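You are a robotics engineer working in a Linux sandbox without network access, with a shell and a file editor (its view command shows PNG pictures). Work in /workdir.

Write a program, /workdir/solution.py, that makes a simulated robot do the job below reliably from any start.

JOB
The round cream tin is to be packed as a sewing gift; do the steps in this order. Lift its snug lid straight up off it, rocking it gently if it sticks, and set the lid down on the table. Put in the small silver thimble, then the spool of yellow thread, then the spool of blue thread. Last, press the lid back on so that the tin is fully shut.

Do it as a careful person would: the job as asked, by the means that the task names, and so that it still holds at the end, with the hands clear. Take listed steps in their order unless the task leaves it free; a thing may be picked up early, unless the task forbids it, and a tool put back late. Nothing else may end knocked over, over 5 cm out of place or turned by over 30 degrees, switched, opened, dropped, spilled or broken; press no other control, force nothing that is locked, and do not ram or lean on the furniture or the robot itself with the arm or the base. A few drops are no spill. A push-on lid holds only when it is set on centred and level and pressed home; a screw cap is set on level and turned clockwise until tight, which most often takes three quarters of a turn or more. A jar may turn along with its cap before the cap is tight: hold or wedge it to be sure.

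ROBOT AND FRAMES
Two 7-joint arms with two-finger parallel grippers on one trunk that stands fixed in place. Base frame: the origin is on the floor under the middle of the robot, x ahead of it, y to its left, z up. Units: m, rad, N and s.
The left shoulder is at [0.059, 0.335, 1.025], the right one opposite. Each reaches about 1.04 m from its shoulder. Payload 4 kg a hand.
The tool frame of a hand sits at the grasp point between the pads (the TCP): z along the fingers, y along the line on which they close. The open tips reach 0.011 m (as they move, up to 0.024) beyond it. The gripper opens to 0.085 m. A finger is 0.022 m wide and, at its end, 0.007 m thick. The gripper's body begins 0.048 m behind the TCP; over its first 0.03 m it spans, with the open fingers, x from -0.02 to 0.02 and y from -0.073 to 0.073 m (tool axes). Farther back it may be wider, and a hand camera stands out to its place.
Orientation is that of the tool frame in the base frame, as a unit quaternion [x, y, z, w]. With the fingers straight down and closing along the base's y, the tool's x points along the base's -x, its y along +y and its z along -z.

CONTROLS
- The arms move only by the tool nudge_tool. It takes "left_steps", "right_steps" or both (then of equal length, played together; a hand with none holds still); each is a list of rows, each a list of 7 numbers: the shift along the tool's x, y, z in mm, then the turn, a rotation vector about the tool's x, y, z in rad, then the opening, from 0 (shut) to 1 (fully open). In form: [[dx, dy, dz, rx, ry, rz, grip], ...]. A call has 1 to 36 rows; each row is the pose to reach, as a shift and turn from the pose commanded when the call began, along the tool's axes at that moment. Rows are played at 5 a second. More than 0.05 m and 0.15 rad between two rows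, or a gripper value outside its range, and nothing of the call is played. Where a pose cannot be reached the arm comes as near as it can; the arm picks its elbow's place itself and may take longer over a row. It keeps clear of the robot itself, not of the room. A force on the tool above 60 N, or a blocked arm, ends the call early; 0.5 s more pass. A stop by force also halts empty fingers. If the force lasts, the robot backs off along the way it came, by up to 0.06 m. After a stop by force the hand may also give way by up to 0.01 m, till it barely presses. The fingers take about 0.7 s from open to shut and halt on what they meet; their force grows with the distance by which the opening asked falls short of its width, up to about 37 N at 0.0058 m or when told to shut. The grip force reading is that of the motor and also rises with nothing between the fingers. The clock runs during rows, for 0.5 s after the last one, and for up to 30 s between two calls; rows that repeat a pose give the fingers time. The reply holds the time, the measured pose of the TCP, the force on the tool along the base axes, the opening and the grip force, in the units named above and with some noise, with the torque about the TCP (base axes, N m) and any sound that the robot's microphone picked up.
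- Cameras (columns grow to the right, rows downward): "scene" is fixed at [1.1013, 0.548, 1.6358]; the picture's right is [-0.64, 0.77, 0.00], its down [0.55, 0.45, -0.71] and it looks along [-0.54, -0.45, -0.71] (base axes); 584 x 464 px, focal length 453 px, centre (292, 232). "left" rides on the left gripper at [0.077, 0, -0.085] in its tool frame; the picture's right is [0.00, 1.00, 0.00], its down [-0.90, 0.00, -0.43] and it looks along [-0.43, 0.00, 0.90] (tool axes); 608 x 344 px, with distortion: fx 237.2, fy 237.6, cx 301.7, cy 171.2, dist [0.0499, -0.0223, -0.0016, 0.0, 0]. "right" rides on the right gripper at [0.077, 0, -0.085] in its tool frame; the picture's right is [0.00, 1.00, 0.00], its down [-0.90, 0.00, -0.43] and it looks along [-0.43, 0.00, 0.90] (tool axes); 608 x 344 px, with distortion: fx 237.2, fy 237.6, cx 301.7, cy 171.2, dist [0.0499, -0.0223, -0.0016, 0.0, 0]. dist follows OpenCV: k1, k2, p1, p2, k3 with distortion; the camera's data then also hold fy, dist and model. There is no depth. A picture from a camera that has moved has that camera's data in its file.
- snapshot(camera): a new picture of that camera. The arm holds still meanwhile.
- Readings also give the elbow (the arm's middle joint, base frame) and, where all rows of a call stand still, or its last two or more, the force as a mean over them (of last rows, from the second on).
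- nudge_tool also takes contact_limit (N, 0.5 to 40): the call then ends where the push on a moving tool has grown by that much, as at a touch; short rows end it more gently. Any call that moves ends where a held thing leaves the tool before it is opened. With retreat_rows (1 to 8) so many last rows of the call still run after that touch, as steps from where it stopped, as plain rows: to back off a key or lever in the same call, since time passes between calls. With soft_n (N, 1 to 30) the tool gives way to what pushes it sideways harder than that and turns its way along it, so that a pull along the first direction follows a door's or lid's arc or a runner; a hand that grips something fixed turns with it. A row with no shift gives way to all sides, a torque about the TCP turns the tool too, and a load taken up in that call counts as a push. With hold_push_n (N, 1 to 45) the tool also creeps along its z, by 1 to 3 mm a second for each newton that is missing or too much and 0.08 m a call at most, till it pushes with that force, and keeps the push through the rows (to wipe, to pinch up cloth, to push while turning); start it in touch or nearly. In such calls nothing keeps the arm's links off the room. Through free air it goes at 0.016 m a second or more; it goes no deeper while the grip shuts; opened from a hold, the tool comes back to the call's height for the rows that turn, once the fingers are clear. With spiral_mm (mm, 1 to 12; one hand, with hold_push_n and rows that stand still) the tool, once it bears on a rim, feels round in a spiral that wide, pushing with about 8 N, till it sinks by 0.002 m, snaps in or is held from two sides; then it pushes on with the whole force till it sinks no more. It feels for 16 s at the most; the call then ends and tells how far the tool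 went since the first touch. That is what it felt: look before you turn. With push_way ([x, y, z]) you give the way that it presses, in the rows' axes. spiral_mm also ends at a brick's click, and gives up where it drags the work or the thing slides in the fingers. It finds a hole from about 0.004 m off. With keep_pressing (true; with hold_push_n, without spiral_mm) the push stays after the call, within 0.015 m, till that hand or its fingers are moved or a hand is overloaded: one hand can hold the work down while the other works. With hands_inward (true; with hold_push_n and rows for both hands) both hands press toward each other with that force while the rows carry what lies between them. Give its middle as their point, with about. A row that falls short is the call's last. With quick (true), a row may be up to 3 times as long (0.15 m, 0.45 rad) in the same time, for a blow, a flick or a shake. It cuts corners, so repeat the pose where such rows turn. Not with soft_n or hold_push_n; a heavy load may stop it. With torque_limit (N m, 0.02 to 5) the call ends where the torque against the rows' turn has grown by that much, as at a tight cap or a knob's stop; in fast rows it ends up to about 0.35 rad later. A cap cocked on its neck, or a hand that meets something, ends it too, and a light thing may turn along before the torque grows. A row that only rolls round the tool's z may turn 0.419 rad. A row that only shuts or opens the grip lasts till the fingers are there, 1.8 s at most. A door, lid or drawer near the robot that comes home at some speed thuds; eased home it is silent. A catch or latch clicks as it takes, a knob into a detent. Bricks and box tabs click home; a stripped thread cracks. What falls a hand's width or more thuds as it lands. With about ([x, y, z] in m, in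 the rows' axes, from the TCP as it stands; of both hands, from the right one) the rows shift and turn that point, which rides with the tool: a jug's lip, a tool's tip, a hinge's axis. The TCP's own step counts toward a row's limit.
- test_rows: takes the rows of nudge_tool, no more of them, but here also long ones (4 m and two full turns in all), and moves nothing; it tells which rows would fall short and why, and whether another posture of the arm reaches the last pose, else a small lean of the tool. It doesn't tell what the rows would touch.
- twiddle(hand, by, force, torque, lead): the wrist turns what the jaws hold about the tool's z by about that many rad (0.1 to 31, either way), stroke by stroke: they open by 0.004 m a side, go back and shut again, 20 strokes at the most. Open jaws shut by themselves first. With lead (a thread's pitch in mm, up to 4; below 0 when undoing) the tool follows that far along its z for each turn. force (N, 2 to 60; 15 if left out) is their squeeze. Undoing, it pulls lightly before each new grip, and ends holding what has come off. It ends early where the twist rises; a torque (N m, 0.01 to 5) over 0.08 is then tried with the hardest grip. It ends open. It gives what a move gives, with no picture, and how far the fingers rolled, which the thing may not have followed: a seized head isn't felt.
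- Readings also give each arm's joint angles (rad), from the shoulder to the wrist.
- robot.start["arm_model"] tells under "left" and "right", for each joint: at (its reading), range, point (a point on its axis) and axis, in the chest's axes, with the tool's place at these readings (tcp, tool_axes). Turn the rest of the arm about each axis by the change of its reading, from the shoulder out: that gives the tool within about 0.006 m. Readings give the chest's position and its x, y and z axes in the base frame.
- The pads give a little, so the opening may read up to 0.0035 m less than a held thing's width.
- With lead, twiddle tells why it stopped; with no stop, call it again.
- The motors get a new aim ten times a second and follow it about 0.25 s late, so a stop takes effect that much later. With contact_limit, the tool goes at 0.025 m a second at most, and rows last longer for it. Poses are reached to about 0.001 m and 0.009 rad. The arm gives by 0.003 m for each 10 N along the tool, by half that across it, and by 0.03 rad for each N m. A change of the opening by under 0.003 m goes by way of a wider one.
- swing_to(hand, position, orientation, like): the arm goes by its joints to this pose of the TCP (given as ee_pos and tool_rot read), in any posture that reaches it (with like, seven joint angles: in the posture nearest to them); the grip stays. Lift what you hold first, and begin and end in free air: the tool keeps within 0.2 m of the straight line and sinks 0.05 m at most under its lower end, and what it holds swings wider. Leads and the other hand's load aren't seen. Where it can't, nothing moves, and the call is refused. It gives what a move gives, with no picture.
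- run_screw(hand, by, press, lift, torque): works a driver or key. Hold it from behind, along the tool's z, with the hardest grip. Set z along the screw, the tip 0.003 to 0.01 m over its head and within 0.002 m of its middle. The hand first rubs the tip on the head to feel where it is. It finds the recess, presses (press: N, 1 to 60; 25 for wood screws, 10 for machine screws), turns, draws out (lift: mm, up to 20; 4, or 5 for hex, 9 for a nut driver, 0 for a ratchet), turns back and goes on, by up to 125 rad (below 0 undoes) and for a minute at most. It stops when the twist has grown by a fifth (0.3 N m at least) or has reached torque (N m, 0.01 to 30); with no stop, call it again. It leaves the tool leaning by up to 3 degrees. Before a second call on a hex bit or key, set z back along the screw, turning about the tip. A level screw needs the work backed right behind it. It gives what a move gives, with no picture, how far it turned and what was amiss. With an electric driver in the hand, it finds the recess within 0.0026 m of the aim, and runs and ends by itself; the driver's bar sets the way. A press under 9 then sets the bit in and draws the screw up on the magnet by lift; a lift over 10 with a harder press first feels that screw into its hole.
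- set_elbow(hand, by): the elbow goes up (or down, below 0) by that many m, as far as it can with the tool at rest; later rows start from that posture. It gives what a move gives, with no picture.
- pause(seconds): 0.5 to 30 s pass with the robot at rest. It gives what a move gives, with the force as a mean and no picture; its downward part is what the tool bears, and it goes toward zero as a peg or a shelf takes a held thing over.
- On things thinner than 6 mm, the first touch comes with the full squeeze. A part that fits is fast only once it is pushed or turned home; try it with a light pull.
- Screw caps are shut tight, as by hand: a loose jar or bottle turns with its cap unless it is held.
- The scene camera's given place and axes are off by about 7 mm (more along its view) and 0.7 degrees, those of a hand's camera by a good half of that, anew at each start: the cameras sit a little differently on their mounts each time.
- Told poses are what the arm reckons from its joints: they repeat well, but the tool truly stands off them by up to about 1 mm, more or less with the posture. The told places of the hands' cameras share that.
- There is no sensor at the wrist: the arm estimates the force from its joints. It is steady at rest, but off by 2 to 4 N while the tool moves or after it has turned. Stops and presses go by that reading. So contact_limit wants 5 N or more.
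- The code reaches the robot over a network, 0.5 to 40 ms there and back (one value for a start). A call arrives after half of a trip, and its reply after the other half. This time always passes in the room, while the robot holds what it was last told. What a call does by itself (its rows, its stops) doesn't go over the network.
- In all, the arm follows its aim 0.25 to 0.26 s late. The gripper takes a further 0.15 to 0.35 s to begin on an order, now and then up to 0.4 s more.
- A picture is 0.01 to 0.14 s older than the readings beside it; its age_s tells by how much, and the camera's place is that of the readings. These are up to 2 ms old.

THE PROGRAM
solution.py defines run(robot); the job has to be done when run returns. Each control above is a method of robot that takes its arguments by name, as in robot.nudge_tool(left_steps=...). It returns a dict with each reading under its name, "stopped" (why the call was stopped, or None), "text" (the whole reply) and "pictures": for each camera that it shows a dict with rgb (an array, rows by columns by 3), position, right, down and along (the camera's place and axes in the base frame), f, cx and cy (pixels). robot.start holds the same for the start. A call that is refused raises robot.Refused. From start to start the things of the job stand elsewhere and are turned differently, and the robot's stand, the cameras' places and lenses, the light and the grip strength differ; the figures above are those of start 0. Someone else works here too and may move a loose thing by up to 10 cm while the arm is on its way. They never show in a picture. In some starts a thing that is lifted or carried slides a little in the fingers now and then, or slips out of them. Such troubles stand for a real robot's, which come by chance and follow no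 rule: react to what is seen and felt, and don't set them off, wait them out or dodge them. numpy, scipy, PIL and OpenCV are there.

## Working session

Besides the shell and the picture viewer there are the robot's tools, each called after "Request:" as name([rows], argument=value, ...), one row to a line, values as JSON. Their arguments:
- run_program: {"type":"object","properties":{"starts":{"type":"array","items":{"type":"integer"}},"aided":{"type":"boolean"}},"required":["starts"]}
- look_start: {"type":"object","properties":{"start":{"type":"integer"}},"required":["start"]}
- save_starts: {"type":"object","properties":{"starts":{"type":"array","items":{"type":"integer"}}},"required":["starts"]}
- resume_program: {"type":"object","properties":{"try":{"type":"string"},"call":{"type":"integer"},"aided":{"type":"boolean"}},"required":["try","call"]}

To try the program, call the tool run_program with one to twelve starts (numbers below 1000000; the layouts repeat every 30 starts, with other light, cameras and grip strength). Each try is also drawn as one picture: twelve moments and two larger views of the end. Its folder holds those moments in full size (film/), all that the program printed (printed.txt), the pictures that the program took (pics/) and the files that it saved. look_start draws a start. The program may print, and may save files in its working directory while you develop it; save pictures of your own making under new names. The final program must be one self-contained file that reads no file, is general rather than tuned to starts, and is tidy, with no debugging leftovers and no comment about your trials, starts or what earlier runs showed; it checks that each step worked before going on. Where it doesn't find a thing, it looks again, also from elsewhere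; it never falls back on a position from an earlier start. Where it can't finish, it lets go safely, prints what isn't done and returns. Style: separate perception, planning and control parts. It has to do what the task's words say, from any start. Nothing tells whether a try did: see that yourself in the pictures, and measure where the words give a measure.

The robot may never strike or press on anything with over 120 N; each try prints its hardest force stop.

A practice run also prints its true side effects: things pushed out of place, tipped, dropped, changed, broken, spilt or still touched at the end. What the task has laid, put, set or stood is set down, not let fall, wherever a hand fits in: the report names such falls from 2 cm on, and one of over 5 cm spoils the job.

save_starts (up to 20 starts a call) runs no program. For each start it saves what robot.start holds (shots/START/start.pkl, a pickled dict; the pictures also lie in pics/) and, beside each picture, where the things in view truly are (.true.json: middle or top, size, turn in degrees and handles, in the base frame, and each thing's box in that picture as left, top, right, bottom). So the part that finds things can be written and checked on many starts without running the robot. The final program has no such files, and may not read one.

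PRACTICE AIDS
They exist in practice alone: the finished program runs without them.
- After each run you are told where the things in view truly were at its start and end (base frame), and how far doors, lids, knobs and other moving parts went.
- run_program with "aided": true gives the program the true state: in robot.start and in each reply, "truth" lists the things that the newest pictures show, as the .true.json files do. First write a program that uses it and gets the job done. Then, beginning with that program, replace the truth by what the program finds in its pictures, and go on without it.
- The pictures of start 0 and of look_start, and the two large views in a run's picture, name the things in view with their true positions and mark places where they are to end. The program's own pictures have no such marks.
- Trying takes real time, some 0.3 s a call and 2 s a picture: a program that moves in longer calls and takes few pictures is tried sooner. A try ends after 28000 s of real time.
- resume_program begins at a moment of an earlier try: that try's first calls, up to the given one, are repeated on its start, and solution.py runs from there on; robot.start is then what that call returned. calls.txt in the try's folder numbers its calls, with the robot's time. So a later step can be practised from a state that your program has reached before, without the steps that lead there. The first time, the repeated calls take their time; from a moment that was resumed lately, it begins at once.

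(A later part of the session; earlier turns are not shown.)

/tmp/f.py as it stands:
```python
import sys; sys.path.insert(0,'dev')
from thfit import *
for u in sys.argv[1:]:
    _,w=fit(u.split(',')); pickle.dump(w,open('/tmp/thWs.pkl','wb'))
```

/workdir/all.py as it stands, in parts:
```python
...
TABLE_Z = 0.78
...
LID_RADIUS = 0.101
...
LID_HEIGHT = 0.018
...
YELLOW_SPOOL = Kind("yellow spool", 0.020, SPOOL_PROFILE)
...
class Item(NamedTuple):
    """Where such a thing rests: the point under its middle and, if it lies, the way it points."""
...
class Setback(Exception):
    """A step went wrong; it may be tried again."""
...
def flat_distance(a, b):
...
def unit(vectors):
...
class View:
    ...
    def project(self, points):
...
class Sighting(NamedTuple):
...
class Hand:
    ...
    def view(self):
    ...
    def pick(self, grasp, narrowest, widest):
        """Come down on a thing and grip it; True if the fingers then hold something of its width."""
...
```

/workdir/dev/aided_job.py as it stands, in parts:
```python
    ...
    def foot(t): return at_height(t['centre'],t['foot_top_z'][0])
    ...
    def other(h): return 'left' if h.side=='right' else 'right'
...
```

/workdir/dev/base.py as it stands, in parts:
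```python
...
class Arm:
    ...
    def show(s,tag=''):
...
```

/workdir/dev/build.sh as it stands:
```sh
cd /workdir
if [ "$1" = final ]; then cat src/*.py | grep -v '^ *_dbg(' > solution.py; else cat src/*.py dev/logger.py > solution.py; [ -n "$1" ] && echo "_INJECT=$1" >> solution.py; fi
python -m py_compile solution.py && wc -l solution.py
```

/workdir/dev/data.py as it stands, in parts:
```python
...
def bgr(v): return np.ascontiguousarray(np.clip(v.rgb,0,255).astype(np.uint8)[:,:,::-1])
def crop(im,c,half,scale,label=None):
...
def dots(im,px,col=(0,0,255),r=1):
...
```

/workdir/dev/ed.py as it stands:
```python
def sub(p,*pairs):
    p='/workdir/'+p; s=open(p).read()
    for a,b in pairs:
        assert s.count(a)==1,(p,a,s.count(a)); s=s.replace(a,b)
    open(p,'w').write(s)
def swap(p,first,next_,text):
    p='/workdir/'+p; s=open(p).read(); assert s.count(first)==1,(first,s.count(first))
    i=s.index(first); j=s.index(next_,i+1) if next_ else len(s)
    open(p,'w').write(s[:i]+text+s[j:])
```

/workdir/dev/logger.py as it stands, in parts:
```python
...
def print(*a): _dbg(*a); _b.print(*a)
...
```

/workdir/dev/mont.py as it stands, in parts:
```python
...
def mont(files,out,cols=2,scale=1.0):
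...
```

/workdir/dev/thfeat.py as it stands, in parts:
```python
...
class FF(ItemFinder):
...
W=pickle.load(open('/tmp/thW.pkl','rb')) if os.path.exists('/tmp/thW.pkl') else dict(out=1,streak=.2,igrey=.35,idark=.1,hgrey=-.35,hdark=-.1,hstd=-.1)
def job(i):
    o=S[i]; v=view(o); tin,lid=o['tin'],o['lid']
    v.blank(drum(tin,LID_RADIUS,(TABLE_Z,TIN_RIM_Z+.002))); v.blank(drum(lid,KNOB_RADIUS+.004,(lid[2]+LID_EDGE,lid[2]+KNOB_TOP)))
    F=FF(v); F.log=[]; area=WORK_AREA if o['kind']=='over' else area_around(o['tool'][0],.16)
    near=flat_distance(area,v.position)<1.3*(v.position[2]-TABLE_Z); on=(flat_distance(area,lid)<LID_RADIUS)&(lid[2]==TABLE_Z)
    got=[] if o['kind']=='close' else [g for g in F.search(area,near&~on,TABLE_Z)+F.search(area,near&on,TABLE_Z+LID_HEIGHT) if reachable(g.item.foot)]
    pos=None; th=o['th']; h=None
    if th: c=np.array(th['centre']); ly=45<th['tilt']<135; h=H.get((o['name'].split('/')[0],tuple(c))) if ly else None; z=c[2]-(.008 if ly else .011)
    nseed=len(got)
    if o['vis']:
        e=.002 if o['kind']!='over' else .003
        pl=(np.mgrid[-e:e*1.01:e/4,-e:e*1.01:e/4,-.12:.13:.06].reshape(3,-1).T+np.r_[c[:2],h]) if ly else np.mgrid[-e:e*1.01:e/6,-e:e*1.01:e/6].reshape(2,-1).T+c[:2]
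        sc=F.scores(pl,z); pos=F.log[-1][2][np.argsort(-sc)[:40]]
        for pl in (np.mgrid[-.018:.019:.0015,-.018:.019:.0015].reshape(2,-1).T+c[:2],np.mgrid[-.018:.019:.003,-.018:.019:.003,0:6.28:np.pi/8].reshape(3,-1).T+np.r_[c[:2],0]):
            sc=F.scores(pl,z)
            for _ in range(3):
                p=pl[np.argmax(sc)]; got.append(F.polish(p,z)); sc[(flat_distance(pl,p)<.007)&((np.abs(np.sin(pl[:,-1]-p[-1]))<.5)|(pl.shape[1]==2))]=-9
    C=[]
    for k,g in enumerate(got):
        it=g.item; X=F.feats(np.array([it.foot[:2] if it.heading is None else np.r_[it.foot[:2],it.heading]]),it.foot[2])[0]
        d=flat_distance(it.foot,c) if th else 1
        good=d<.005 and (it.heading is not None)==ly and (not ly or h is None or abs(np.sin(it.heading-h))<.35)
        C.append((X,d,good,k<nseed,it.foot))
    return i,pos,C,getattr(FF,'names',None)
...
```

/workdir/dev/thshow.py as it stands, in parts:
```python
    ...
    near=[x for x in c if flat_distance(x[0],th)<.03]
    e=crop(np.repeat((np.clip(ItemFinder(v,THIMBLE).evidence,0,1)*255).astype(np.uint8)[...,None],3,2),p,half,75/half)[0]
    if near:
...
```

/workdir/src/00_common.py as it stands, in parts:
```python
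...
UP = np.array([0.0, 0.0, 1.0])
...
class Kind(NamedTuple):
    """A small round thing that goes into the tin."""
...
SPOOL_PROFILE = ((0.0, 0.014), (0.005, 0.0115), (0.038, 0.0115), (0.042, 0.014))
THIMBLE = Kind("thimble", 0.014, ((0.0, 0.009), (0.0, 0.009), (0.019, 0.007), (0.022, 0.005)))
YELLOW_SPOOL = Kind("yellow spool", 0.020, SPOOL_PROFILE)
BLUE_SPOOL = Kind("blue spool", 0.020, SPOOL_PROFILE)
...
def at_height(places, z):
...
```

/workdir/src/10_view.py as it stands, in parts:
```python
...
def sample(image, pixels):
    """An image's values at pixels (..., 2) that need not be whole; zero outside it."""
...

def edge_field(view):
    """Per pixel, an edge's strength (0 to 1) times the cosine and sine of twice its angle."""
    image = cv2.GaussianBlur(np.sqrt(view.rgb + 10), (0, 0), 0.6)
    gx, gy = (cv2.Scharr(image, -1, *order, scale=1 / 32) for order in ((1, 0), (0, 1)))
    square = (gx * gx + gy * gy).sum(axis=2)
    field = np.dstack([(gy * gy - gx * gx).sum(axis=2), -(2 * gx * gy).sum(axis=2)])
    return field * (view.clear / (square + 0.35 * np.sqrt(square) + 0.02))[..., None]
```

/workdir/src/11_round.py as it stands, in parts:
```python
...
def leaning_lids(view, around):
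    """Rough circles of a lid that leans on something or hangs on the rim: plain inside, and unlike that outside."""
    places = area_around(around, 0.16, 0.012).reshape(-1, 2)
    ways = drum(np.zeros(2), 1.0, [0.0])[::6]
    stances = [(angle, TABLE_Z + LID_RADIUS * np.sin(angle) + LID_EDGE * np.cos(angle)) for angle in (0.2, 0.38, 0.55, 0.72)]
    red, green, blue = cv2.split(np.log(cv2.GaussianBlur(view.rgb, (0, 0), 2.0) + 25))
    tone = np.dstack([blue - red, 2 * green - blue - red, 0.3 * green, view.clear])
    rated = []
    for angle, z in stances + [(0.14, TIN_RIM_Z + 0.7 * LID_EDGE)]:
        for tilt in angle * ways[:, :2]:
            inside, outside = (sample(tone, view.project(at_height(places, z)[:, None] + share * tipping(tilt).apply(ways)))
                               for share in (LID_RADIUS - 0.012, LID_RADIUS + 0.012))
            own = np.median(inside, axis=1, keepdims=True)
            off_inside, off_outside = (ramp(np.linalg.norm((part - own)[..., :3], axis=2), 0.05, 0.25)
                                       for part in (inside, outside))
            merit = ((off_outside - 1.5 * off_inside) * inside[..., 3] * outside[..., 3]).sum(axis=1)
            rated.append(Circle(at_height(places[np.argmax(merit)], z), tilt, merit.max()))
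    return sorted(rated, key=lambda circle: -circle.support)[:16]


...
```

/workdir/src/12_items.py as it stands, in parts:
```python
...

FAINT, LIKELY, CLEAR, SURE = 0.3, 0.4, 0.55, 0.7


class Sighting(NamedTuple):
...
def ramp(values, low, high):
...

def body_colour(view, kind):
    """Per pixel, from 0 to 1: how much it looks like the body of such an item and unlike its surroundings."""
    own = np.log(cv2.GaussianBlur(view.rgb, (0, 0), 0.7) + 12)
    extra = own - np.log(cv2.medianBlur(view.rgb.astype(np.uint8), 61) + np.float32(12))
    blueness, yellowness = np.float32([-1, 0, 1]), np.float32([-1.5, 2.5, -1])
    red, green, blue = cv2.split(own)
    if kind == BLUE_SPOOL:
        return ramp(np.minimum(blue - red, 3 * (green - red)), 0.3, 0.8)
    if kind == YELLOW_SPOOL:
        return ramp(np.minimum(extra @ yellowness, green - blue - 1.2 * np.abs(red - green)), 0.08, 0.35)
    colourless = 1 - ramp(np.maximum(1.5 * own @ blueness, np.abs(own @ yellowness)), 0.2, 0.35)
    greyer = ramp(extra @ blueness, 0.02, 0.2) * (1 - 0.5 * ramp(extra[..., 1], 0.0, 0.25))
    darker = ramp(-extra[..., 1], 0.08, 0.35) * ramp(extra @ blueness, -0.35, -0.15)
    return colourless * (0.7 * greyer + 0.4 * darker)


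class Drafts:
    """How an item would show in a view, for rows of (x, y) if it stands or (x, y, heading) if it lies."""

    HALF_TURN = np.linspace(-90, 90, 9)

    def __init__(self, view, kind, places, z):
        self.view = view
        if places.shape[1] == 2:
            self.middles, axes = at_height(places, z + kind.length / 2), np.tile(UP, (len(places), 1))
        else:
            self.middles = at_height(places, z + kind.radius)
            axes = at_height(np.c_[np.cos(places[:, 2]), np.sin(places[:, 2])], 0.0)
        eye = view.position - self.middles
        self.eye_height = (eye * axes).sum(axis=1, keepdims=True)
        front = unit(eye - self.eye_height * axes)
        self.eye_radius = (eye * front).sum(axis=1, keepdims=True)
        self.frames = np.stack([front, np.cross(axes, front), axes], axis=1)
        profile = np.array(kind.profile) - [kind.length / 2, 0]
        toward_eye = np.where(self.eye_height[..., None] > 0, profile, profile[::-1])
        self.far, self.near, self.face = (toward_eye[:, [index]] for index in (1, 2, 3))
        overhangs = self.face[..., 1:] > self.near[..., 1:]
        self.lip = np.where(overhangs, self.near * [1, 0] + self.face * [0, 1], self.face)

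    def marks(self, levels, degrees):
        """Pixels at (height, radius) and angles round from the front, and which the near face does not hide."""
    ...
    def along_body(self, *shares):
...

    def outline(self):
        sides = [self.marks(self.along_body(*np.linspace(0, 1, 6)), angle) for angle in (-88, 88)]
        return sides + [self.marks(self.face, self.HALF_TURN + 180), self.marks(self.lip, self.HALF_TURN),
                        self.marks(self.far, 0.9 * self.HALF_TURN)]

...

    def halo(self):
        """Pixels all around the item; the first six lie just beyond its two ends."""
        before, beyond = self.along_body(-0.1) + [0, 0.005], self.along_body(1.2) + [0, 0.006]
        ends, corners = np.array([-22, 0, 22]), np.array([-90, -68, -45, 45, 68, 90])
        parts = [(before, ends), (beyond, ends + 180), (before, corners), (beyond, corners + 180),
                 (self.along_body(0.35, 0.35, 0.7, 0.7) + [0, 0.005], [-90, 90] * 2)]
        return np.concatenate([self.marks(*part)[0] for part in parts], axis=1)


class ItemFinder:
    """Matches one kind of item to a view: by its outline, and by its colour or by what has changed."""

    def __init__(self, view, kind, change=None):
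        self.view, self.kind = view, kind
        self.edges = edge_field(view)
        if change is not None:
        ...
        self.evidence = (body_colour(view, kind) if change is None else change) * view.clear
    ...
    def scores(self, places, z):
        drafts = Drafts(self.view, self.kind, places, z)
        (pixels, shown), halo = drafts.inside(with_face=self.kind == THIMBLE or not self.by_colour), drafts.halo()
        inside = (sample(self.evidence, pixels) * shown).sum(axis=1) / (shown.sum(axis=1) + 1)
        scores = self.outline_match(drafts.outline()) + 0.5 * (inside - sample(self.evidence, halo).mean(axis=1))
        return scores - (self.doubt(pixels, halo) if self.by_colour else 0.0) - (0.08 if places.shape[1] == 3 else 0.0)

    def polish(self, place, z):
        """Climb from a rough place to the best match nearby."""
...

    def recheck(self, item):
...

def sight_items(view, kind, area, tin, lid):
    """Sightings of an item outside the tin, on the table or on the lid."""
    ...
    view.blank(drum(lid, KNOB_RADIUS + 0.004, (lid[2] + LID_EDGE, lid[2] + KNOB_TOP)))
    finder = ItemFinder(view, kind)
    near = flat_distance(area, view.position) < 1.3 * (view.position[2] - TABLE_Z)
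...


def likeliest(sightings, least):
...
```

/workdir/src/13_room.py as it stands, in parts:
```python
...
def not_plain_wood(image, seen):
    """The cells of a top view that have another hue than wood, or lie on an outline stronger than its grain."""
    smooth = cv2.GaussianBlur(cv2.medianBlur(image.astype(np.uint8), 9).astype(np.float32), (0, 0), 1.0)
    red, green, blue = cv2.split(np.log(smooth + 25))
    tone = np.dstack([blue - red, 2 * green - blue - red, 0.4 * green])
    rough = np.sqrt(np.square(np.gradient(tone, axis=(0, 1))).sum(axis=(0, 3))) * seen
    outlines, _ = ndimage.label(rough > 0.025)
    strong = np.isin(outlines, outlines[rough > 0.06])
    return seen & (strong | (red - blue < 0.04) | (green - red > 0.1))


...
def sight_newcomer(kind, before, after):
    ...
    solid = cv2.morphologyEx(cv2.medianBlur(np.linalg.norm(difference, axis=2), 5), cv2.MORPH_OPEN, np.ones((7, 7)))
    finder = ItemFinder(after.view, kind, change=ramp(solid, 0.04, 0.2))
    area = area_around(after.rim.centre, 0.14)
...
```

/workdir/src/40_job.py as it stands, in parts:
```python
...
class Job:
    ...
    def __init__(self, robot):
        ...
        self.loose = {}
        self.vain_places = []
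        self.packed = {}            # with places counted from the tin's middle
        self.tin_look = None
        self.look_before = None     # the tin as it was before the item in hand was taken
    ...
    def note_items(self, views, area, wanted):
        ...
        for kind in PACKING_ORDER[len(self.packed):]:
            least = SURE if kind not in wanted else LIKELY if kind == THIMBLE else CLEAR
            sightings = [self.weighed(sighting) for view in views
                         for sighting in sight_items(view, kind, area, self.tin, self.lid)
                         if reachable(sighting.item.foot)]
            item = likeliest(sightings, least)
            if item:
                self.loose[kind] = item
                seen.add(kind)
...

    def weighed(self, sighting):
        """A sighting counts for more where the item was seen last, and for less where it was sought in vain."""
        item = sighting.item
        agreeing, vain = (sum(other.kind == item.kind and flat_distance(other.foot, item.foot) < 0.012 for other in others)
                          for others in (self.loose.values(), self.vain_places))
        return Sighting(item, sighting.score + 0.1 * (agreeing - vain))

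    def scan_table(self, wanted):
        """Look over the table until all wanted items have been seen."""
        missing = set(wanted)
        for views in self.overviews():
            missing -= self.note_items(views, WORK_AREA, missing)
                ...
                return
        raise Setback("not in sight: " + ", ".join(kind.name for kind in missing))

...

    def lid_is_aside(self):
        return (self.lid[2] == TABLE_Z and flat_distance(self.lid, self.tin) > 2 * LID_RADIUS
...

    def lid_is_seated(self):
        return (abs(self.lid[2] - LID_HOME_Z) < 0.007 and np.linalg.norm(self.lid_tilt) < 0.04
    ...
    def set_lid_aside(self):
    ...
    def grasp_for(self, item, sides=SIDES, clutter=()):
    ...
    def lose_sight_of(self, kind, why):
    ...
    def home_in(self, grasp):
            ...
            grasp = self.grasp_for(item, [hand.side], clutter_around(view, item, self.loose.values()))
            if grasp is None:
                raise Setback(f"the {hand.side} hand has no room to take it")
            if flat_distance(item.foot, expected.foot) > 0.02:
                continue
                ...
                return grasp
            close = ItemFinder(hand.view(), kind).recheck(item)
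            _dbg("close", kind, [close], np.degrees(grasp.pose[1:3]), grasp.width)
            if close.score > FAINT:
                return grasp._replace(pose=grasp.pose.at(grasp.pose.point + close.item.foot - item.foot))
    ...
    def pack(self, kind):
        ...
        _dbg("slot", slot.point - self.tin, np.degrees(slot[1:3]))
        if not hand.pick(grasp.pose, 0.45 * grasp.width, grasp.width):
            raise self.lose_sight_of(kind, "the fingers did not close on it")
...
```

View /workdir/v/th.png

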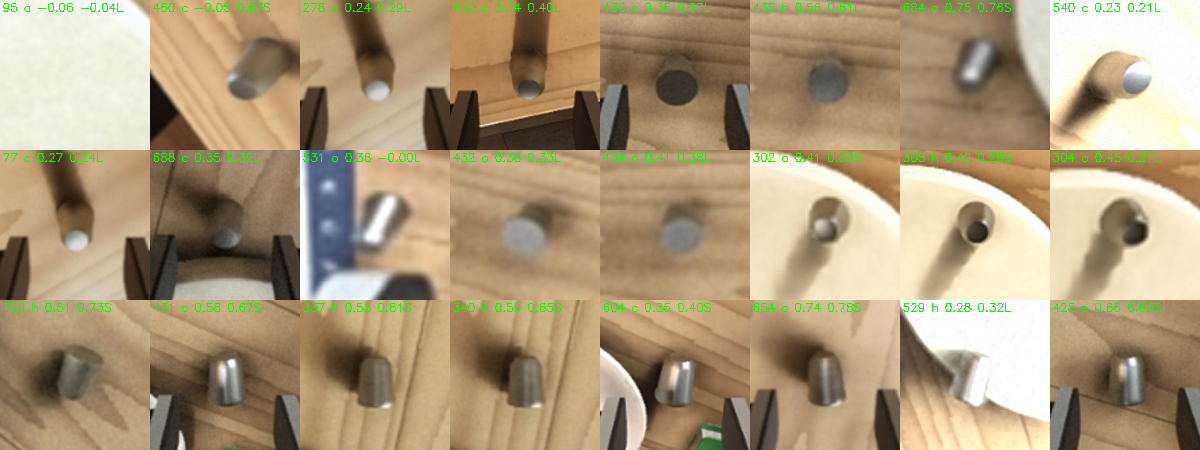

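```bash
cd /workdir && cp -r src /tmp/src_before_thimble && python - <<'E'
import sys; sys.path.insert(0,'dev')
from ed import *
sub('src/00_common.py',("((0.0, 0.009), (0.0, 0.009), (0.019, 0.007), (0.022, 0.005))","((0.0, 0.009), (0.0, 0.0086), (0.019, 0.0066), (0.022, 0.0045))"))
sub('src/10_view.py',('''def edge_field(view):''','''def tones(image, blur):
    """Per pixel, on a log scale: how blue rather than red, how green, and how light it is."""
    red, green, blue = cv2.split(np.log(cv2.GaussianBlur(image, (0, 0), blur) + 25))
    return np.dstack([blue - red, 2 * green - blue - red, green])


def edge_field(view):'''))
sub('src/11_round.py',('''    red, green, blue = cv2.split(np.log(cv2.GaussianBlur(view.rgb, (0, 0), 2.0) + 25))
    tone = np.dstack([blue - red, 2 * green - blue - red, 0.3 * green, view.clear])
''','''    tone = np.dstack([tones(view.rgb, 2.0) * np.float32([1, 1, 0.3]), view.clear])
'''))
sub('src/13_room.py',('''    smooth = cv2.GaussianBlur(cv2.medianBlur(image.astype(np.uint8), 9).astype(np.float32), (0, 0), 1.0)
    red, green, blue = cv2.split(np.log(smooth + 25))
    tone = np.dstack([blue - red, 2 * green - blue - red, 0.4 * green])
''','''    tone = tones(cv2.medianBlur(image.astype(np.uint8), 9).astype(np.float32), 1.0) * [1, 1, 0.4]
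'''),("(red - blue < 0.04) | (green - red > 0.1))","(tone[..., 0] > -0.04) | (tone[..., 0] + tone[..., 1] > 0.2))"),
("finder = ItemFinder(after.view, kind, change=ramp(solid, 0.04, 0.2))","finder = NewcomerFinder(after.view, kind, ramp(solid, 0.04, 0.2))"))
swap('src/12_items.py','def body_colour(','class Drafts','''def log_colours(view):
    """Per pixel, its colour and how that differs from the usual one around it, on a log scale."""
    own = np.log(cv2.GaussianBlur(view.rgb, (0, 0), 0.7) + 12)
    return own, own - np.log(cv2.medianBlur(view.rgb.astype(np.uint8), 61) + np.float32(12))


''')
sub('src/12_items.py',("FAINT, LIKELY, CLEAR, SURE = 0.3, 0.4, 0.55, 0.7\n","FAINT, LIKELY, CLEAR, SURE = 0.3, 0.4, 0.55, 0.7\nBLUENESS, YELLOWNESS = np.float32([-1, 0, 1]), np.float32([-1.5, 2.5, -1])\n"),
('''        self.view = view
        if places.shape[1] == 2:
            self.middles, axes = at_height(places, z + kind.length / 2), np.tile(UP, (len(places), 1))
        else:
            self.middles = at_height(places, z + kind.radius)
            axes = at_height(np.c_[np.cos(places[:, 2]), np.sin(places[:, 2])], 0.0)
''','''        self.view, self.lying = view, places.shape[1] == 3
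        if self.lying:
            self.middles = at_height(places, z + kind.radius)
            axes = at_height(np.c_[np.cos(places[:, 2]), np.sin(places[:, 2])], 0.0)
        else:
            self.middles, axes = at_height(places, z + kind.length / 2), np.tile(UP, (len(places), 1))
'''),("finder = ItemFinder(view, kind)","finder = finder_for(view, kind)"))
swap('src/12_items.py','    def outline(self):','    def halo(','''    def lengthwise(self, shares, angles):
        """Lines along the body at these angles; shares beyond 0 to 1 prolong them past its ends."""
        return [self.marks(self.along_body(*shares), angle) for angle in angles]

    def outline(self):
        arcs = [(self.face, self.HALF_TURN + 180), (self.lip, self.HALF_TURN), (self.far, 0.9 * self.HALF_TURN)]
        return self.lengthwise(np.linspace(0, 1, 6), (-88, 88)) + [self.marks(*arc) for arc in arcs]

    def body(self):
        """Pixels on the body by [place, stripe, step along it], and which of them show."""
        stripes = self.lengthwise((0.12, 0.37, 0.62, 0.85), (-50, -25, 0, 25, 50))
        return [np.stack(parts, axis=1) for parts in zip(*stripes)]

    def near_face(self):
        return self.marks(self.face * [1, 0.7], np.arange(0, 360, 45))[0]

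''')
swap('src/12_items.py','class ItemFinder:','    def polish(','''class Finder:
    """Fits one kind of item to a view, by its outline and by evidence (0 to 1 per pixel) of its body."""

    def __init__(self, view, kind, evidence):
        self.view, self.kind = view, kind
        self.edges, self.evidence = edge_field(view), evidence * view.clear

    def edge_match(self, lines):
        """From -1 to 1: how well edges run along these lines rather than across them."""
        steps = np.concatenate([np.diff(pixels, axis=1) for pixels, _ in lines], axis=1)
        starts = np.concatenate([pixels[:, :-1] for pixels, _ in lines], axis=1)
        lengths = np.concatenate([shown[:, 1:] for _, shown in lines], axis=1) * np.linalg.norm(steps, axis=2)
        angles = 2 * np.arctan2(steps[..., 1], steps[..., 0])
        field = sample(self.edges, starts + steps / 2)
        return np.average(field[..., 0] * np.cos(angles) + field[..., 1] * np.sin(angles), 1, lengths + 1e-6)

    def on_body(self, drafts):
        pixels, shown = drafts.body()
        return (sample(self.evidence, pixels) * shown).sum(axis=(1, 2)) / (shown.sum(axis=(1, 2)) + 1)

    def cues(self, drafts):
        """(weight, values) for all that speaks for or against each draft."""
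        raise NotImplementedError

    def scores(self, places, z):
        return sum(weight * values for weight, values in self.cues(Drafts(self.view, self.kind, places, z)))

''')
sub('src/12_items.py',('''def sight_items(''','''class SpoolFinder(Finder):
    """A spool shows by the colour of its thread, which must not run on past its ends."""

    def __init__(self, view, kind):
        own, extra = log_colours(view)
        red, green, blue = cv2.split(own)
        if kind == BLUE_SPOOL:
            thread = ramp(np.minimum(blue - red, 3 * (green - red)), 0.3, 0.8)
        else:
            thread = ramp(np.minimum(extra @ YELLOWNESS, green - blue - 1.2 * np.abs(red - green)), 0.08, 0.35)
        super().__init__(view, kind, thread)

    def cues(self, drafts):
        around = sample(self.evidence, drafts.halo())
        return [(1.0, self.edge_match(drafts.outline())), (0.5, self.on_body(drafts)), (-0.5, around.mean(axis=1)),
                (-0.25, ramp(around[:, :6].mean(axis=1), 0.2, 0.6)), (-0.08, drafts.lying)]


class ThimbleFinder(Finder):
    """The thimble mirrors what is around it: it is grey or dark, with a lengthwise shine, on a calm, warm ground."""

    def __init__(self, view):
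        own, extra = log_colours(view)
        colourless = view.clear * (1 - ramp(np.maximum(1.5 * own @ BLUENESS, np.abs(own @ YELLOWNESS)), 0.2, 0.35))
        self.grey = colourless * ramp(extra @ BLUENESS, 0.02, 0.2)
        self.dark = colourless * ramp(-extra[..., 1], 0.08, 0.35) * ramp(extra @ BLUENESS, -0.35, -0.15)
        self.tones = tones(view.rgb, 0.7)
        super().__init__(view, THIMBLE, 0.6 * self.grey + 0.4 * self.dark)

    def cues(self, drafts):
        (body, _), face, halo = drafts.body(), drafts.near_face(), drafts.halo()
        light = sample(self.tones, body)[..., 2]
        stripes = light.mean(axis=2)
        ground = sample(self.tones, halo) * [1, 1, 0.2]
        seen = sample(self.view.clear, halo) + 0.05
        usual = (ground * seen[..., None]).sum(axis=1, keepdims=True) / seen.sum(axis=1)[:, None, None]
        unrest = np.sqrt(np.average(np.square(ground - usual).sum(axis=2), 1, seen))
        run_ons = [self.edge_match([(pixels, shown | True) for pixels, shown in drafts.lengthwise(shares, (-88, 0, 88))])
                   for shares in ((-0.3, -0.5, -0.7), (1.4, 1.6, 1.8))]
        return [(0.86, self.edge_match(drafts.outline())),
                (-0.2, np.maximum(run_ons, 0).sum(axis=0)),
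                (0.12, sample(self.grey, body).mean(axis=(1, 2))),
                (0.14, sample(self.dark, body).mean(axis=(1, 2))),
                (0.26, sample(self.evidence, face).mean(axis=1)),
                (-0.34, sample(self.grey, halo).mean(axis=1)),
                (0.25, np.tanh(np.ptp(stripes, axis=1) / 0.4)),
                (0.12, np.tanh((stripes[:, 1:-1].max(axis=1) - stripes[:, [0, -1]].max(axis=1)) / 0.3)),
                (-0.26, np.tanh(light.std(axis=2).mean(axis=1) / 0.2)),
                (-0.36, ramp(unrest, 0.0, 0.25)),
                (-0.33, np.average(ramp(ground[..., 0], -0.05, 0.1), 1, seen))]


class NewcomerFinder(Finder):
    """A thing that has come into the tin shows by what has changed there."""

    def __init__(self, view, kind, change):
        super().__init__(view, kind, change)
        self.edges *= cv2.dilate(cv2.blur(change, (5, 5)), np.ones((9, 9), np.uint8))[..., None]

    def cues(self, drafts):
        face, around = (sample(self.evidence, pixels).mean(axis=1) for pixels in (drafts.near_face(), drafts.halo()))
        return [(1.0, self.edge_match(drafts.outline())), (0.25, self.on_body(drafts)), (0.25, face), (-0.5, around),
                (-0.08, drafts.lying)]


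def finder_for(view, kind):
    return ThimbleFinder(view) if kind == THIMBLE else SpoolFinder(view, kind)


def sight_items('''))
sub('src/40_job.py',("ItemFinder(hand.view(), kind)","finder_for(hand.view(), kind)"))
swap('dev/thfeat.py','K=Kind(','def job(','''class FF(ThimbleFinder):
    names='out runon igrey idark face hgrey range ridge along hstd hblue lying one unseen'.split()
    def feats(s,places,z):
        D=Drafts(s.view,THIMBLE,places,z); c=s.cues(D); n=len(places); s.w0=[w for w,_ in c]+[0,0,0]
        return np.array([v for _,v in c]+[np.full(n,float(D.lying)),np.ones(n),1-sample(s.view.clear,D.halo()).mean(1)],np.float32).T
    def scores(s,places,z):
        X=s.feats(places,z); s.log.append((places,z,X)); return X@np.array(s.w0)
''')
E
grep -n "ItemFinder\|body_colour\|outline_match" src/*.py; mkdir -p /tmp/old && mv /tmp/thF*.pkl /tmp/old/; export OMP_NUM_THREADS=1 OPENBLAS_NUM_THREADS=1; time python dev/thfeat.py 0 && python /tmp/f.py one,lying,unseen,out,runon,igrey,idark,face,hgrey,range,ridge,along,hstd,hblue out,runon,igrey,idark,face,hgrey,range,ridge,along,hstd,hblue
```

```text
loss 243 one=-0.02 lying=-0.07 unseen=-0.11 out=1.00 runon=-0.08 igrey=0.15 idark=0.16 face=0.15 hgrey=-0.33 range=0.23 ridge=0.10 along=-0.22 hstd=-0.43 hblue=-0.39
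  over 0 90 [-0.02  0.44  0.55  0.67  0.76  0.82] wrong 3
  over 1 114 [0.08 0.27 0.36 0.45 0.56 0.65] wrong 3
  hover 0 64 [0.52 0.57 0.59 0.66 0.71 0.75] wrong 1
  hover 1 93 [0.24 0.35 0.47 0.53 0.61 0.69] wrong 9
  close 0 63 [-0.01  0.25  0.33  0.41  0.7   0.89] wrong 3
  close 1 41 [0.26 0.39 0.44 0.53 0.59 0.75] wrong 4
  false 420 [0.57 0.49 0.48 0.48 0.46 0.43 0.4 ]
loss 264 out=0.88 runon=-0.08 igrey=0.11 idark=0.14 face=0.20 hgrey=-0.31 range=0.19 ridge=0.10 along=-0.23 hstd=-0.43 hblue=-0.40
  over 0 90 [-0.    0.41  0.48  0.6   0.71  0.76] wrong 1
  over 1 114 [0.11 0.29 0.4  0.46 0.57 0.65] wrong 3
  hover 0 64 [0.48 0.5  0.54 0.61 0.67 0.71] wrong 1
  hover 1 93 [0.23 0.33 0.48 0.54 0.62 0.68] wrong 7
  close 0 63 [-0.04  0.21  0.3   0.38  0.66  0.83] wrong 6
  close 1 41 [0.25 0.36 0.41 0.51 0.57 0.71] wrong 1
  false 420 [0.55 0.51 0.5  0.49 0.46 0.44 0.41]
real	6m26.412s
user	12m35.424s
sys	0m3.765s
```

```bash
cd /workdir && python - <<'E'
import sys; sys.path.insert(0,'dev')
from ed import *
swap('src/12_items.py','class ThimbleFinder','class NewcomerFinder','''class ThimbleFinder(Finder):
    """The thimble mirrors what is around it: it is grey or dark, with a lengthwise shine, on a calm, warm ground."""

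    def __init__(self, view):
        own, extra = log_colours(view)
        colourless = view.clear * (1 - ramp(np.maximum(1.5 * own @ BLUENESS, np.abs(own @ YELLOWNESS)), 0.2, 0.35))
        dark = colourless * ramp(-extra[..., 1], 0.08, 0.35) * ramp(extra @ BLUENESS, -0.35, -0.15)
        self.grey = colourless * ramp(extra @ BLUENESS, 0.02, 0.2)
        self.tones = tones(view.rgb, 0.7)
        super().__init__(view, THIMBLE, 0.6 * self.grey + 0.4 * dark)

    def shine_cues(self, drafts):
        light = sample(self.tones, drafts.body()[0])[..., 2]
        stripes = light.mean(axis=2)
        gleam = stripes[:, 1:-1].max(axis=1) - stripes[:, [0, -1]].max(axis=1)
        across, along = np.ptp(stripes, axis=1), light.std(axis=2).mean(axis=1)
        return [(0.1, np.tanh(gleam / 0.3)), (0.22, np.tanh(across / 0.4)), (-0.22, np.tanh(along / 0.2))]

    def ground_cues(self, drafts):
        halo = drafts.halo()
        ground, seen = sample(self.tones, halo) * [1, 1, 0.2], sample(self.view.clear, halo) + 0.05
        usual = (ground * seen[..., None]).sum(axis=1, keepdims=True) / seen.sum(axis=1)[:, None, None]
        unrest = np.sqrt(np.average(np.square(ground - usual).sum(axis=2), 1, seen))
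        cold = np.average(ramp(ground[..., 0], -0.05, 0.1), 1, seen)
        return [(-0.43, ramp(unrest, 0.0, 0.25)), (-0.4, cold), (-0.33, sample(self.grey, halo).mean(axis=1))]

    def cues(self, drafts):
        face = sample(self.evidence, drafts.near_face()).mean(axis=1)
        return [(0.27, self.on_body(drafts)), (0.15, face), *self.shine_cues(drafts), *self.ground_cues(drafts)]


''')
sub('src/12_items.py',('''        return [(1.0, self.edge_match(drafts.outline())), (0.25, self.on_body(drafts)), (0.25, face), (-0.5, around),
                (-0.08, drafts.lying)]''','''        return [(0.25, self.on_body(drafts)), (0.25, face), (-0.5, around)]'''),
('''        return [(1.0, self.edge_match(drafts.outline())), (0.5, self.on_body(drafts)), (-0.5, around.mean(axis=1)),
                (-0.25, ramp(around[:, :6].mean(axis=1), 0.2, 0.6)), (-0.08, drafts.lying)]''','''        runs_on = ramp(around[:, :6].mean(axis=1), 0.2, 0.6)
        return [(0.5, self.on_body(drafts)), (-0.5, around.mean(axis=1)), (-0.25, runs_on)]'''),
('''for all that speaks for or against each draft."""''','''for all that speaks for or against each draft, besides its outline."""'''),
('''        return sum(weight * values for weight, values in self.cues(Drafts(self.view, self.kind, places, z)))
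''','''        drafts = Drafts(self.view, self.kind, places, z)
        cues = [(1.0, self.edge_match(drafts.outline())), (-0.08, drafts.lying), *self.cues(drafts)]
        return sum(weight * values for weight, values in cues)
'''))
E
cat > dev/thclose.py <<'E'
import sys; sys.path.insert(0,'dev')
from theval import *
H=pickle.load(open('/tmp/thH.pkl','rb')); rows=[]; ims=[]
for i,o in enumerate(S):
    if o['kind']!='close' or not o['vis']: continue
    c=np.array(o['th']['centre']); ly=45<o['th']['tilt']<135
    if flat_distance(c,o['tool'][0])>.015: continue
    v=view(o); F=ThimbleFinder(v); it=Item(THIMBLE,at_height(c,TABLE_Z if c[2]<.8 else TABLE_Z+LID_HEIGHT),H[o['name'].split('/')[0],tuple(c)] if ly else None)
    s=F.recheck(it); away=unit(at_height(v.position-c,0)); f=max(F.recheck(it._replace(foot=it.foot+Rotation.from_rotvec(a*UP).apply(away)*.035)).score for a in(-.7,0,.7))
    rows.append((i,ly,s.score,1000*flat_distance(s.item.foot,c),f))
    if s.score<.42:
        a,g=crop(bgr(v),v.project(c),50,1.5,'%d %.2f'%(i,s.score)); p=s.item
        for px,sh in Drafts(v,THIMBLE,np.array([p.foot[:2] if p.heading is None else np.r_[p.foot[:2],p.heading]]),p.foot[2]).outline(): dots(a,g(px[sh]))
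        ims.append(a)
r=np.array(rows); mont(ims[:16],'v/th.png',8)
for l in(0,1): m=r[:,1]==l; print(m.sum(),np.round(np.sort(r[m,2])[:8],2),'err',np.round(np.sort(r[m,3])[::-1][[0,1,2,4,8,20]],1),'decoy',np.round(np.sort(r[m,4])[::-1][[0,1,2,4,8,20]],2))
E
python dev/thclose.py
```

```text
58 [0.32 0.32 0.34 0.37 0.37 0.41 0.49 0.6 ] err [2.2 2.1 1.8 1.5 1.3 0.9] decoy [0.27 0.25 0.24 0.13 0.09 0.05]
44 [0.26 0.43 0.45 0.48 0.51 0.52 0.53 0.53] err [3.  2.8 2.7 2.3 1.7 1.1] decoy [ 0.24  0.19  0.11  0.07  0.04 -0.02]
```

View /workdir/v/th.png

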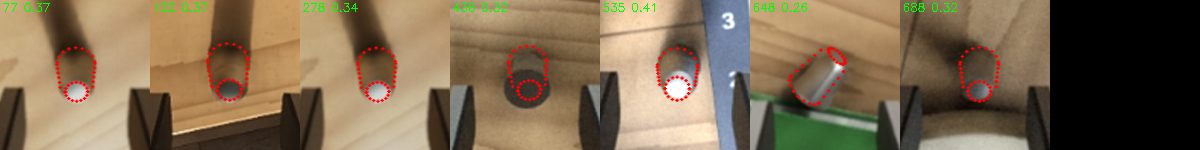

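```bash
cd /workdir && python - <<'E'
import sys; sys.path.insert(0,'dev')
from ed import *
sub('src/12_items.py',("FAINT, LIKELY, CLEAR, SURE = 0.3, 0.4, 0.55, 0.7","TRACE, FAINT, LIKELY, CLEAR, SURE = 0.2, 0.3, 0.43, 0.55, 0.7      # grades of a sighting's score"))
sub('src/40_job.py',("if close.score > FAINT:","if close.score > (TRACE if kind == THIMBLE else FAINT):"),
("        self.vain_places = []\n","        self.vain_places = []\n        self.least_score = {THIMBLE: LIKELY, YELLOW_SPOOL: CLEAR, BLUE_SPOOL: CLEAR}\n"),
("            least = SURE if kind not in wanted else LIKELY if kind == THIMBLE else CLEAR\n",""),
("item = likeliest(sightings, least)\n            if item:\n                self.loose","item = likeliest(sightings, self.least_score[kind] if kind in wanted else SURE)\n            if item:\n                self.loose"),
('''        raise Setback("not in sight: "''','''        if THIMBLE in missing:
            self.least_score[THIMBLE] = FAINT
        raise Setback("not in sight: "'''))
E
sed -i 's/ItemFinder(v,THIMBLE)/ThimbleFinder(v)/' dev/thshow.py; export OMP_NUM_THREADS=1 OPENBLAS_NUM_THREADS=1; time python dev/theval.py; cat dev/t_new.py
```

```text
over stand 92 true pct [-1.   -0.03  0.41  0.59  0.73  0.79] wrong pose 3 beaten 2 ok@.4 87
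over lying 122 true pct [-1.   -1.   -1.   -0.89  0.5   0.62] wrong pose 4 beaten 15 ok@.4 102
hover stand 65 true pct [-1.    0.51  0.53  0.64  0.69  0.73] wrong pose 2 beaten 0 ok@.4 63
hover lying 100 true pct [-1.   -1.   -1.    0.11  0.54  0.68] wrong pose 26 beaten 8 ok@.4 73
false 462 [0.61 0.58 0.57 0.53 0.49 0.44 0.4 ]
import sys; sys.path.insert(0,'dev')
from data import *
globals().update(src())
rows=[]
for d in sorted(sum([glob.glob('runs/%s*'%a) for a in sys.argv[1:]],[])):
    last={}
    for s in load_run(d):
        if 'look_into_tin' not in s.tag or not s.T('button tin'): continue
        tin=np.array(s.T('button tin')[0]['centre']); v=s.view
        rim=sight_ring(v,TIN_RING,Circle(at_height(tin,TIN_RIM_Z)))
        if rim is None: print('no rim',s.name); continue
        look=TinLook(s.cam,v,rim)
        inside={n:[t['centre'] for t in s.T(n) if flat_distance(t['centre'],tin)<0.095] for n in('thimble','thread spool')}
        if s.cam in last:
            b,bi=last[s.cam]
            for kind in (THIMBLE,YELLOW_SPOOL):
                n='thimble' if kind==THIMBLE else 'thread spool'
                new=[c for c in inside[n] if all(flat_distance(c,o)>0.01 for o in bi[n])]
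                if len(new)>1 or (kind!=THIMBLE and len(inside["thimble"])>len(bi["thimble"])): continue
                if kind==THIMBLE and len(inside['thread spool'])>len(bi['thread spool']): continue
                got=[]; src.g['_dbg']=lambda *a:got.extend(a[2]) if a[0]=='newcomer' else None
                sight_newcomer(kind,b,look)
                T=max([g.score for g in got if new and flat_distance(g.item.foot,new[0])<0.01],default=0) if new else None
                F=max([g.score for g in got if not new or flat_distance(g.item.foot,new[0])>0.035],default=0)
                rows.append((kind.name,T,F,s.name))
        last[s.cam]=(look,inside)
for k in('thimble','yellow spool'):
    print(k,'true',[(round(float(r[1]),2),r[3]) for r in sorted([r for r in rows if r[0]==k and r[1] is not None],key=lambda r:r[1])[:6]])
    print(k,'false',[(round(float(r[2]),2),r[3]) for r in sorted([r for r in rows if r[0]==k],key=lambda r:-r[2])[:6]])
real	4m43.789s
user	9m17.364s
sys	0m3.959s
```

```bash
cd /workdir && python dev/thshow.py over 0 .43; cp v/th.png v/th0.png; python dev/thshow.py hover 0 .43; cp v/th.png v/th1.png; python dev/thshow.py hover 1 .33; python - <<'E'
import cv2,numpy as np
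cv2.imwrite('/workdir/v/th.png',np.vstack([cv2.imread('/workdir/v/%s.png'%n) for n in('th0','th1','th')]))
E
```

```text
5
2
27
```

View /workdir/v/th.png

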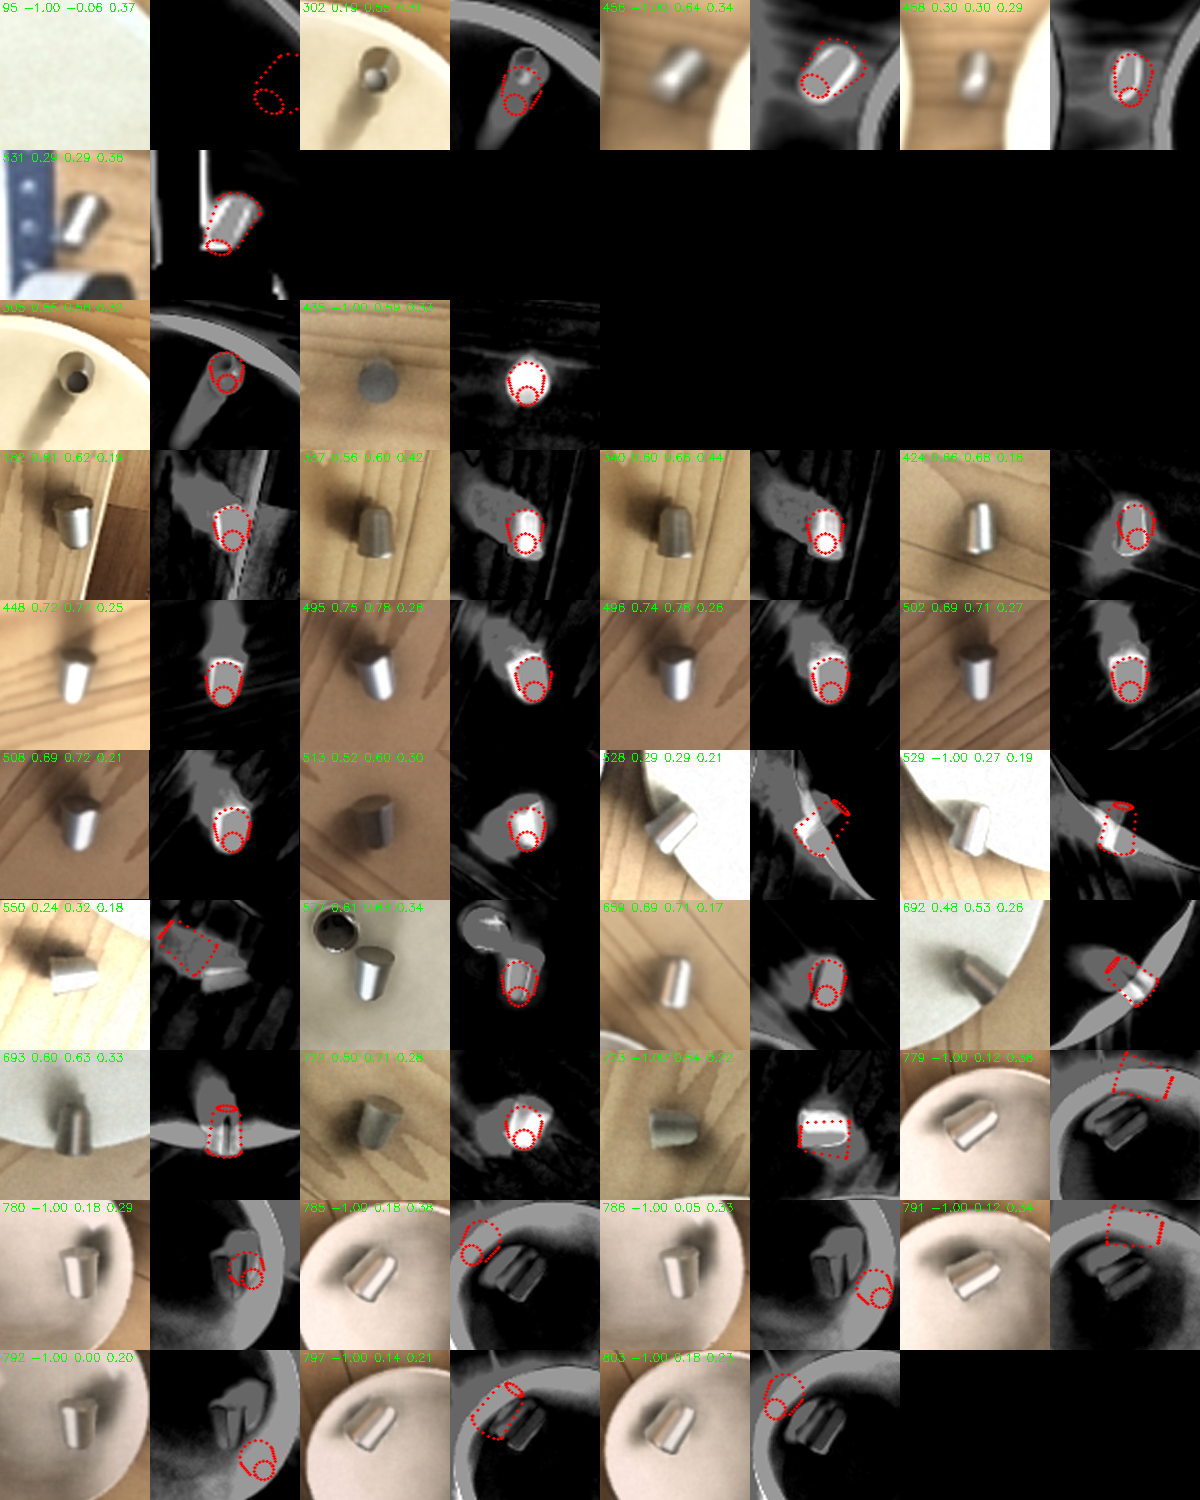

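```bash
cd /workdir && python - <<'E'
import sys; sys.path.insert(0,'dev')
from ed import *
sub('src/40_job.py',("        self.vain_places = []\n","        self.handled = set()\n        self.vain_places = []\n"),
("        if not hand.pick(grasp.pose, 0.45","        self.handled.add(kind)\n        if not hand.pick(grasp.pose, 0.45"),
('''        if grasp is None:
            raise self.lose_sight_of(kind, "neither hand has room to take it")
''','''        if grasp is None and self.lid_crowds(self.loose[kind]):
            self.set_lid_aside()
            grasp = self.grasp_for(self.loose[kind])
        if grasp is None:
            raise self.lose_sight_of(kind, "neither hand has room to take it")
'''))
swap('src/40_job.py','    def weighed(','    def scan_table','''    def weighed(self, sighting):
        """An item is likelier where it was seen last, less so where it was sought in vain, and may lie once handled."""
        item = sighting.item

        def count(others):
            return sum(other.kind == item.kind and flat_distance(other.foot, item.foot) < 0.012 for other in others)

        toppled = item.kind in self.handled and item.heading is not None
        return Sighting(item, sighting.score + 0.1 * (count(self.loose.values()) - count(self.vain_places) + toppled))

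''')
swap('src/40_job.py','    def lid_is_aside(','    def lid_is_seated','''    def lid_crowds(self, item):
        return item.foot[2] == TABLE_Z and flat_distance(self.lid, item.foot) < LID_RADIUS + 0.025

    def lid_is_aside(self):
        return (self.lid[2] == TABLE_Z and flat_distance(self.lid, self.tin) > 2 * LID_RADIUS
                and not any(map(self.lid_crowds, self.loose.values())))

''')
E
export OMP_NUM_THREADS=1; python dev/t_new.py 017 018; sh dev/build.sh "{'move<carry_lid<seat_lid':[1],'move<pack':[1,3,5],'item':(0,220),'lid':(0,260),'seed':1}"
```

```text
thimble true [(0.46, '018_106/127_right'), (0.48, '018_106/123_left'), (0.51, '018_112/073_left'), (0.6, '018_100/070_left'), (0.65, '017_17/052_left'), (0.82, '017_16/051_left')]
thimble false [(0.36, '017_22/052_left'), (0.34, '018_106/127_right'), (0.27, '018_111/145_left'), (0.26, '018_112/143_right'), (0.25, '018_112/073_left'), (0.2, '017_113/050_left')]
yellow spool true [(0.56, '017_23/094_right'), (0.57, '018_112/166_right'), (0.58, '018_106/168_right'), (0.64, '018_100/111_right'), (0.65, '018_112/114_right'), (0.66, '018_111/107_right')]
yellow spool false [(0.39, '017_115/085_right'), (0.37, '017_114/096_right'), (0.35, '017_16/095_right'), (0.35, '017_17/096_right'), (0.34, '017_22/076_right'), (0.33, '017_34/098_right')]
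1690 solution.py
```

Request:
run_program(starts=[103,104], aided=true)

```text
start 103: the program ran to its end; ended at 302 s after 174 calls; force stops 0; side effects: none; picture: runs/021_start103/film.png
truly, at the start (base frame, m): button tin middle [0.64, 0.05, 0.822], turned -90.0 degrees; thimble middle [0.594, 0.476, 0.791], turned -167.0 degrees; thread spool middle [0.616, -0.091, 0.801], turned -32.0 degrees; thread spool middle [0.554, -0.124, 0.801], turned -42.0 degrees; lid middle [0.64, 0.05, 0.868], turned -90.0 degrees
truly, at the end (base frame, m): button tin middle [0.64, 0.05, 0.822], turned -90.0 degrees; lid middle [0.64, 0.05, 0.868], turned -87.0 degrees; white dish middle [0.84, 0.31, 0.79], turned -90.0 degrees
truly, parts that move: chain-nose pliers grip turns from 17 (shut) to 0 (open) degrees: 17 at the start, 17 to 17 on the way, 17 at the end
Setback in 'put in the thimble': it slipped from the fingers.
Setback in 'put in the yellow spool': it slipped from the fingers.
Setback in 'put in the blue spool': it slipped from the fingers.
Setback in 'press the lid on': it slipped from the fingers.
The tin is packed and shut.

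start 104: the program ran to its end; ended at 304 s after 184 calls; force stops 0; side effects: none; picture: runs/021_start104/film.png
truly, at the start (base frame, m): button tin middle [0.64, 0.05, 0.822], turned -90.0 degrees; thimble middle [0.64, 0.216, 0.791], turned 103.0 degrees; thread spool middle [0.652, -0.322, 0.801], turned 112.0 degrees; thread spool middle [0.513, -0.339, 0.801], turned -82.0 degrees; lid middle [0.64, 0.05, 0.868], turned -90.0 degrees
truly, at the end (base frame, m): button tin middle [0.64, 0.05, 0.822], turned -90.0 degrees; lid middle [0.64, 0.05, 0.868], turned -90.0 degrees; white dish middle [0.84, 0.31, 0.79], turned -90.0 degrees
truly, parts that move: chain-nose pliers grip turns from 21 (shut) to 0 (open) degrees: 20.8 at the start, 20.8 to 20.8 on the way, 20.8 at the end; chain-nose pliers grip turns from 17 (shut) to 0 (open) degrees: 17 at the start, 17 to 17 on the way, 17 at the end
Setback in 'put in the thimble': it slipped from the fingers.
Setback in 'put in the yellow spool': it slipped from the fingers.
Setback in 'put in the blue spool': it slipped from the fingers.
Setback in 'press the lid on': it slipped from the fingers.
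The tin is packed and shut.
```

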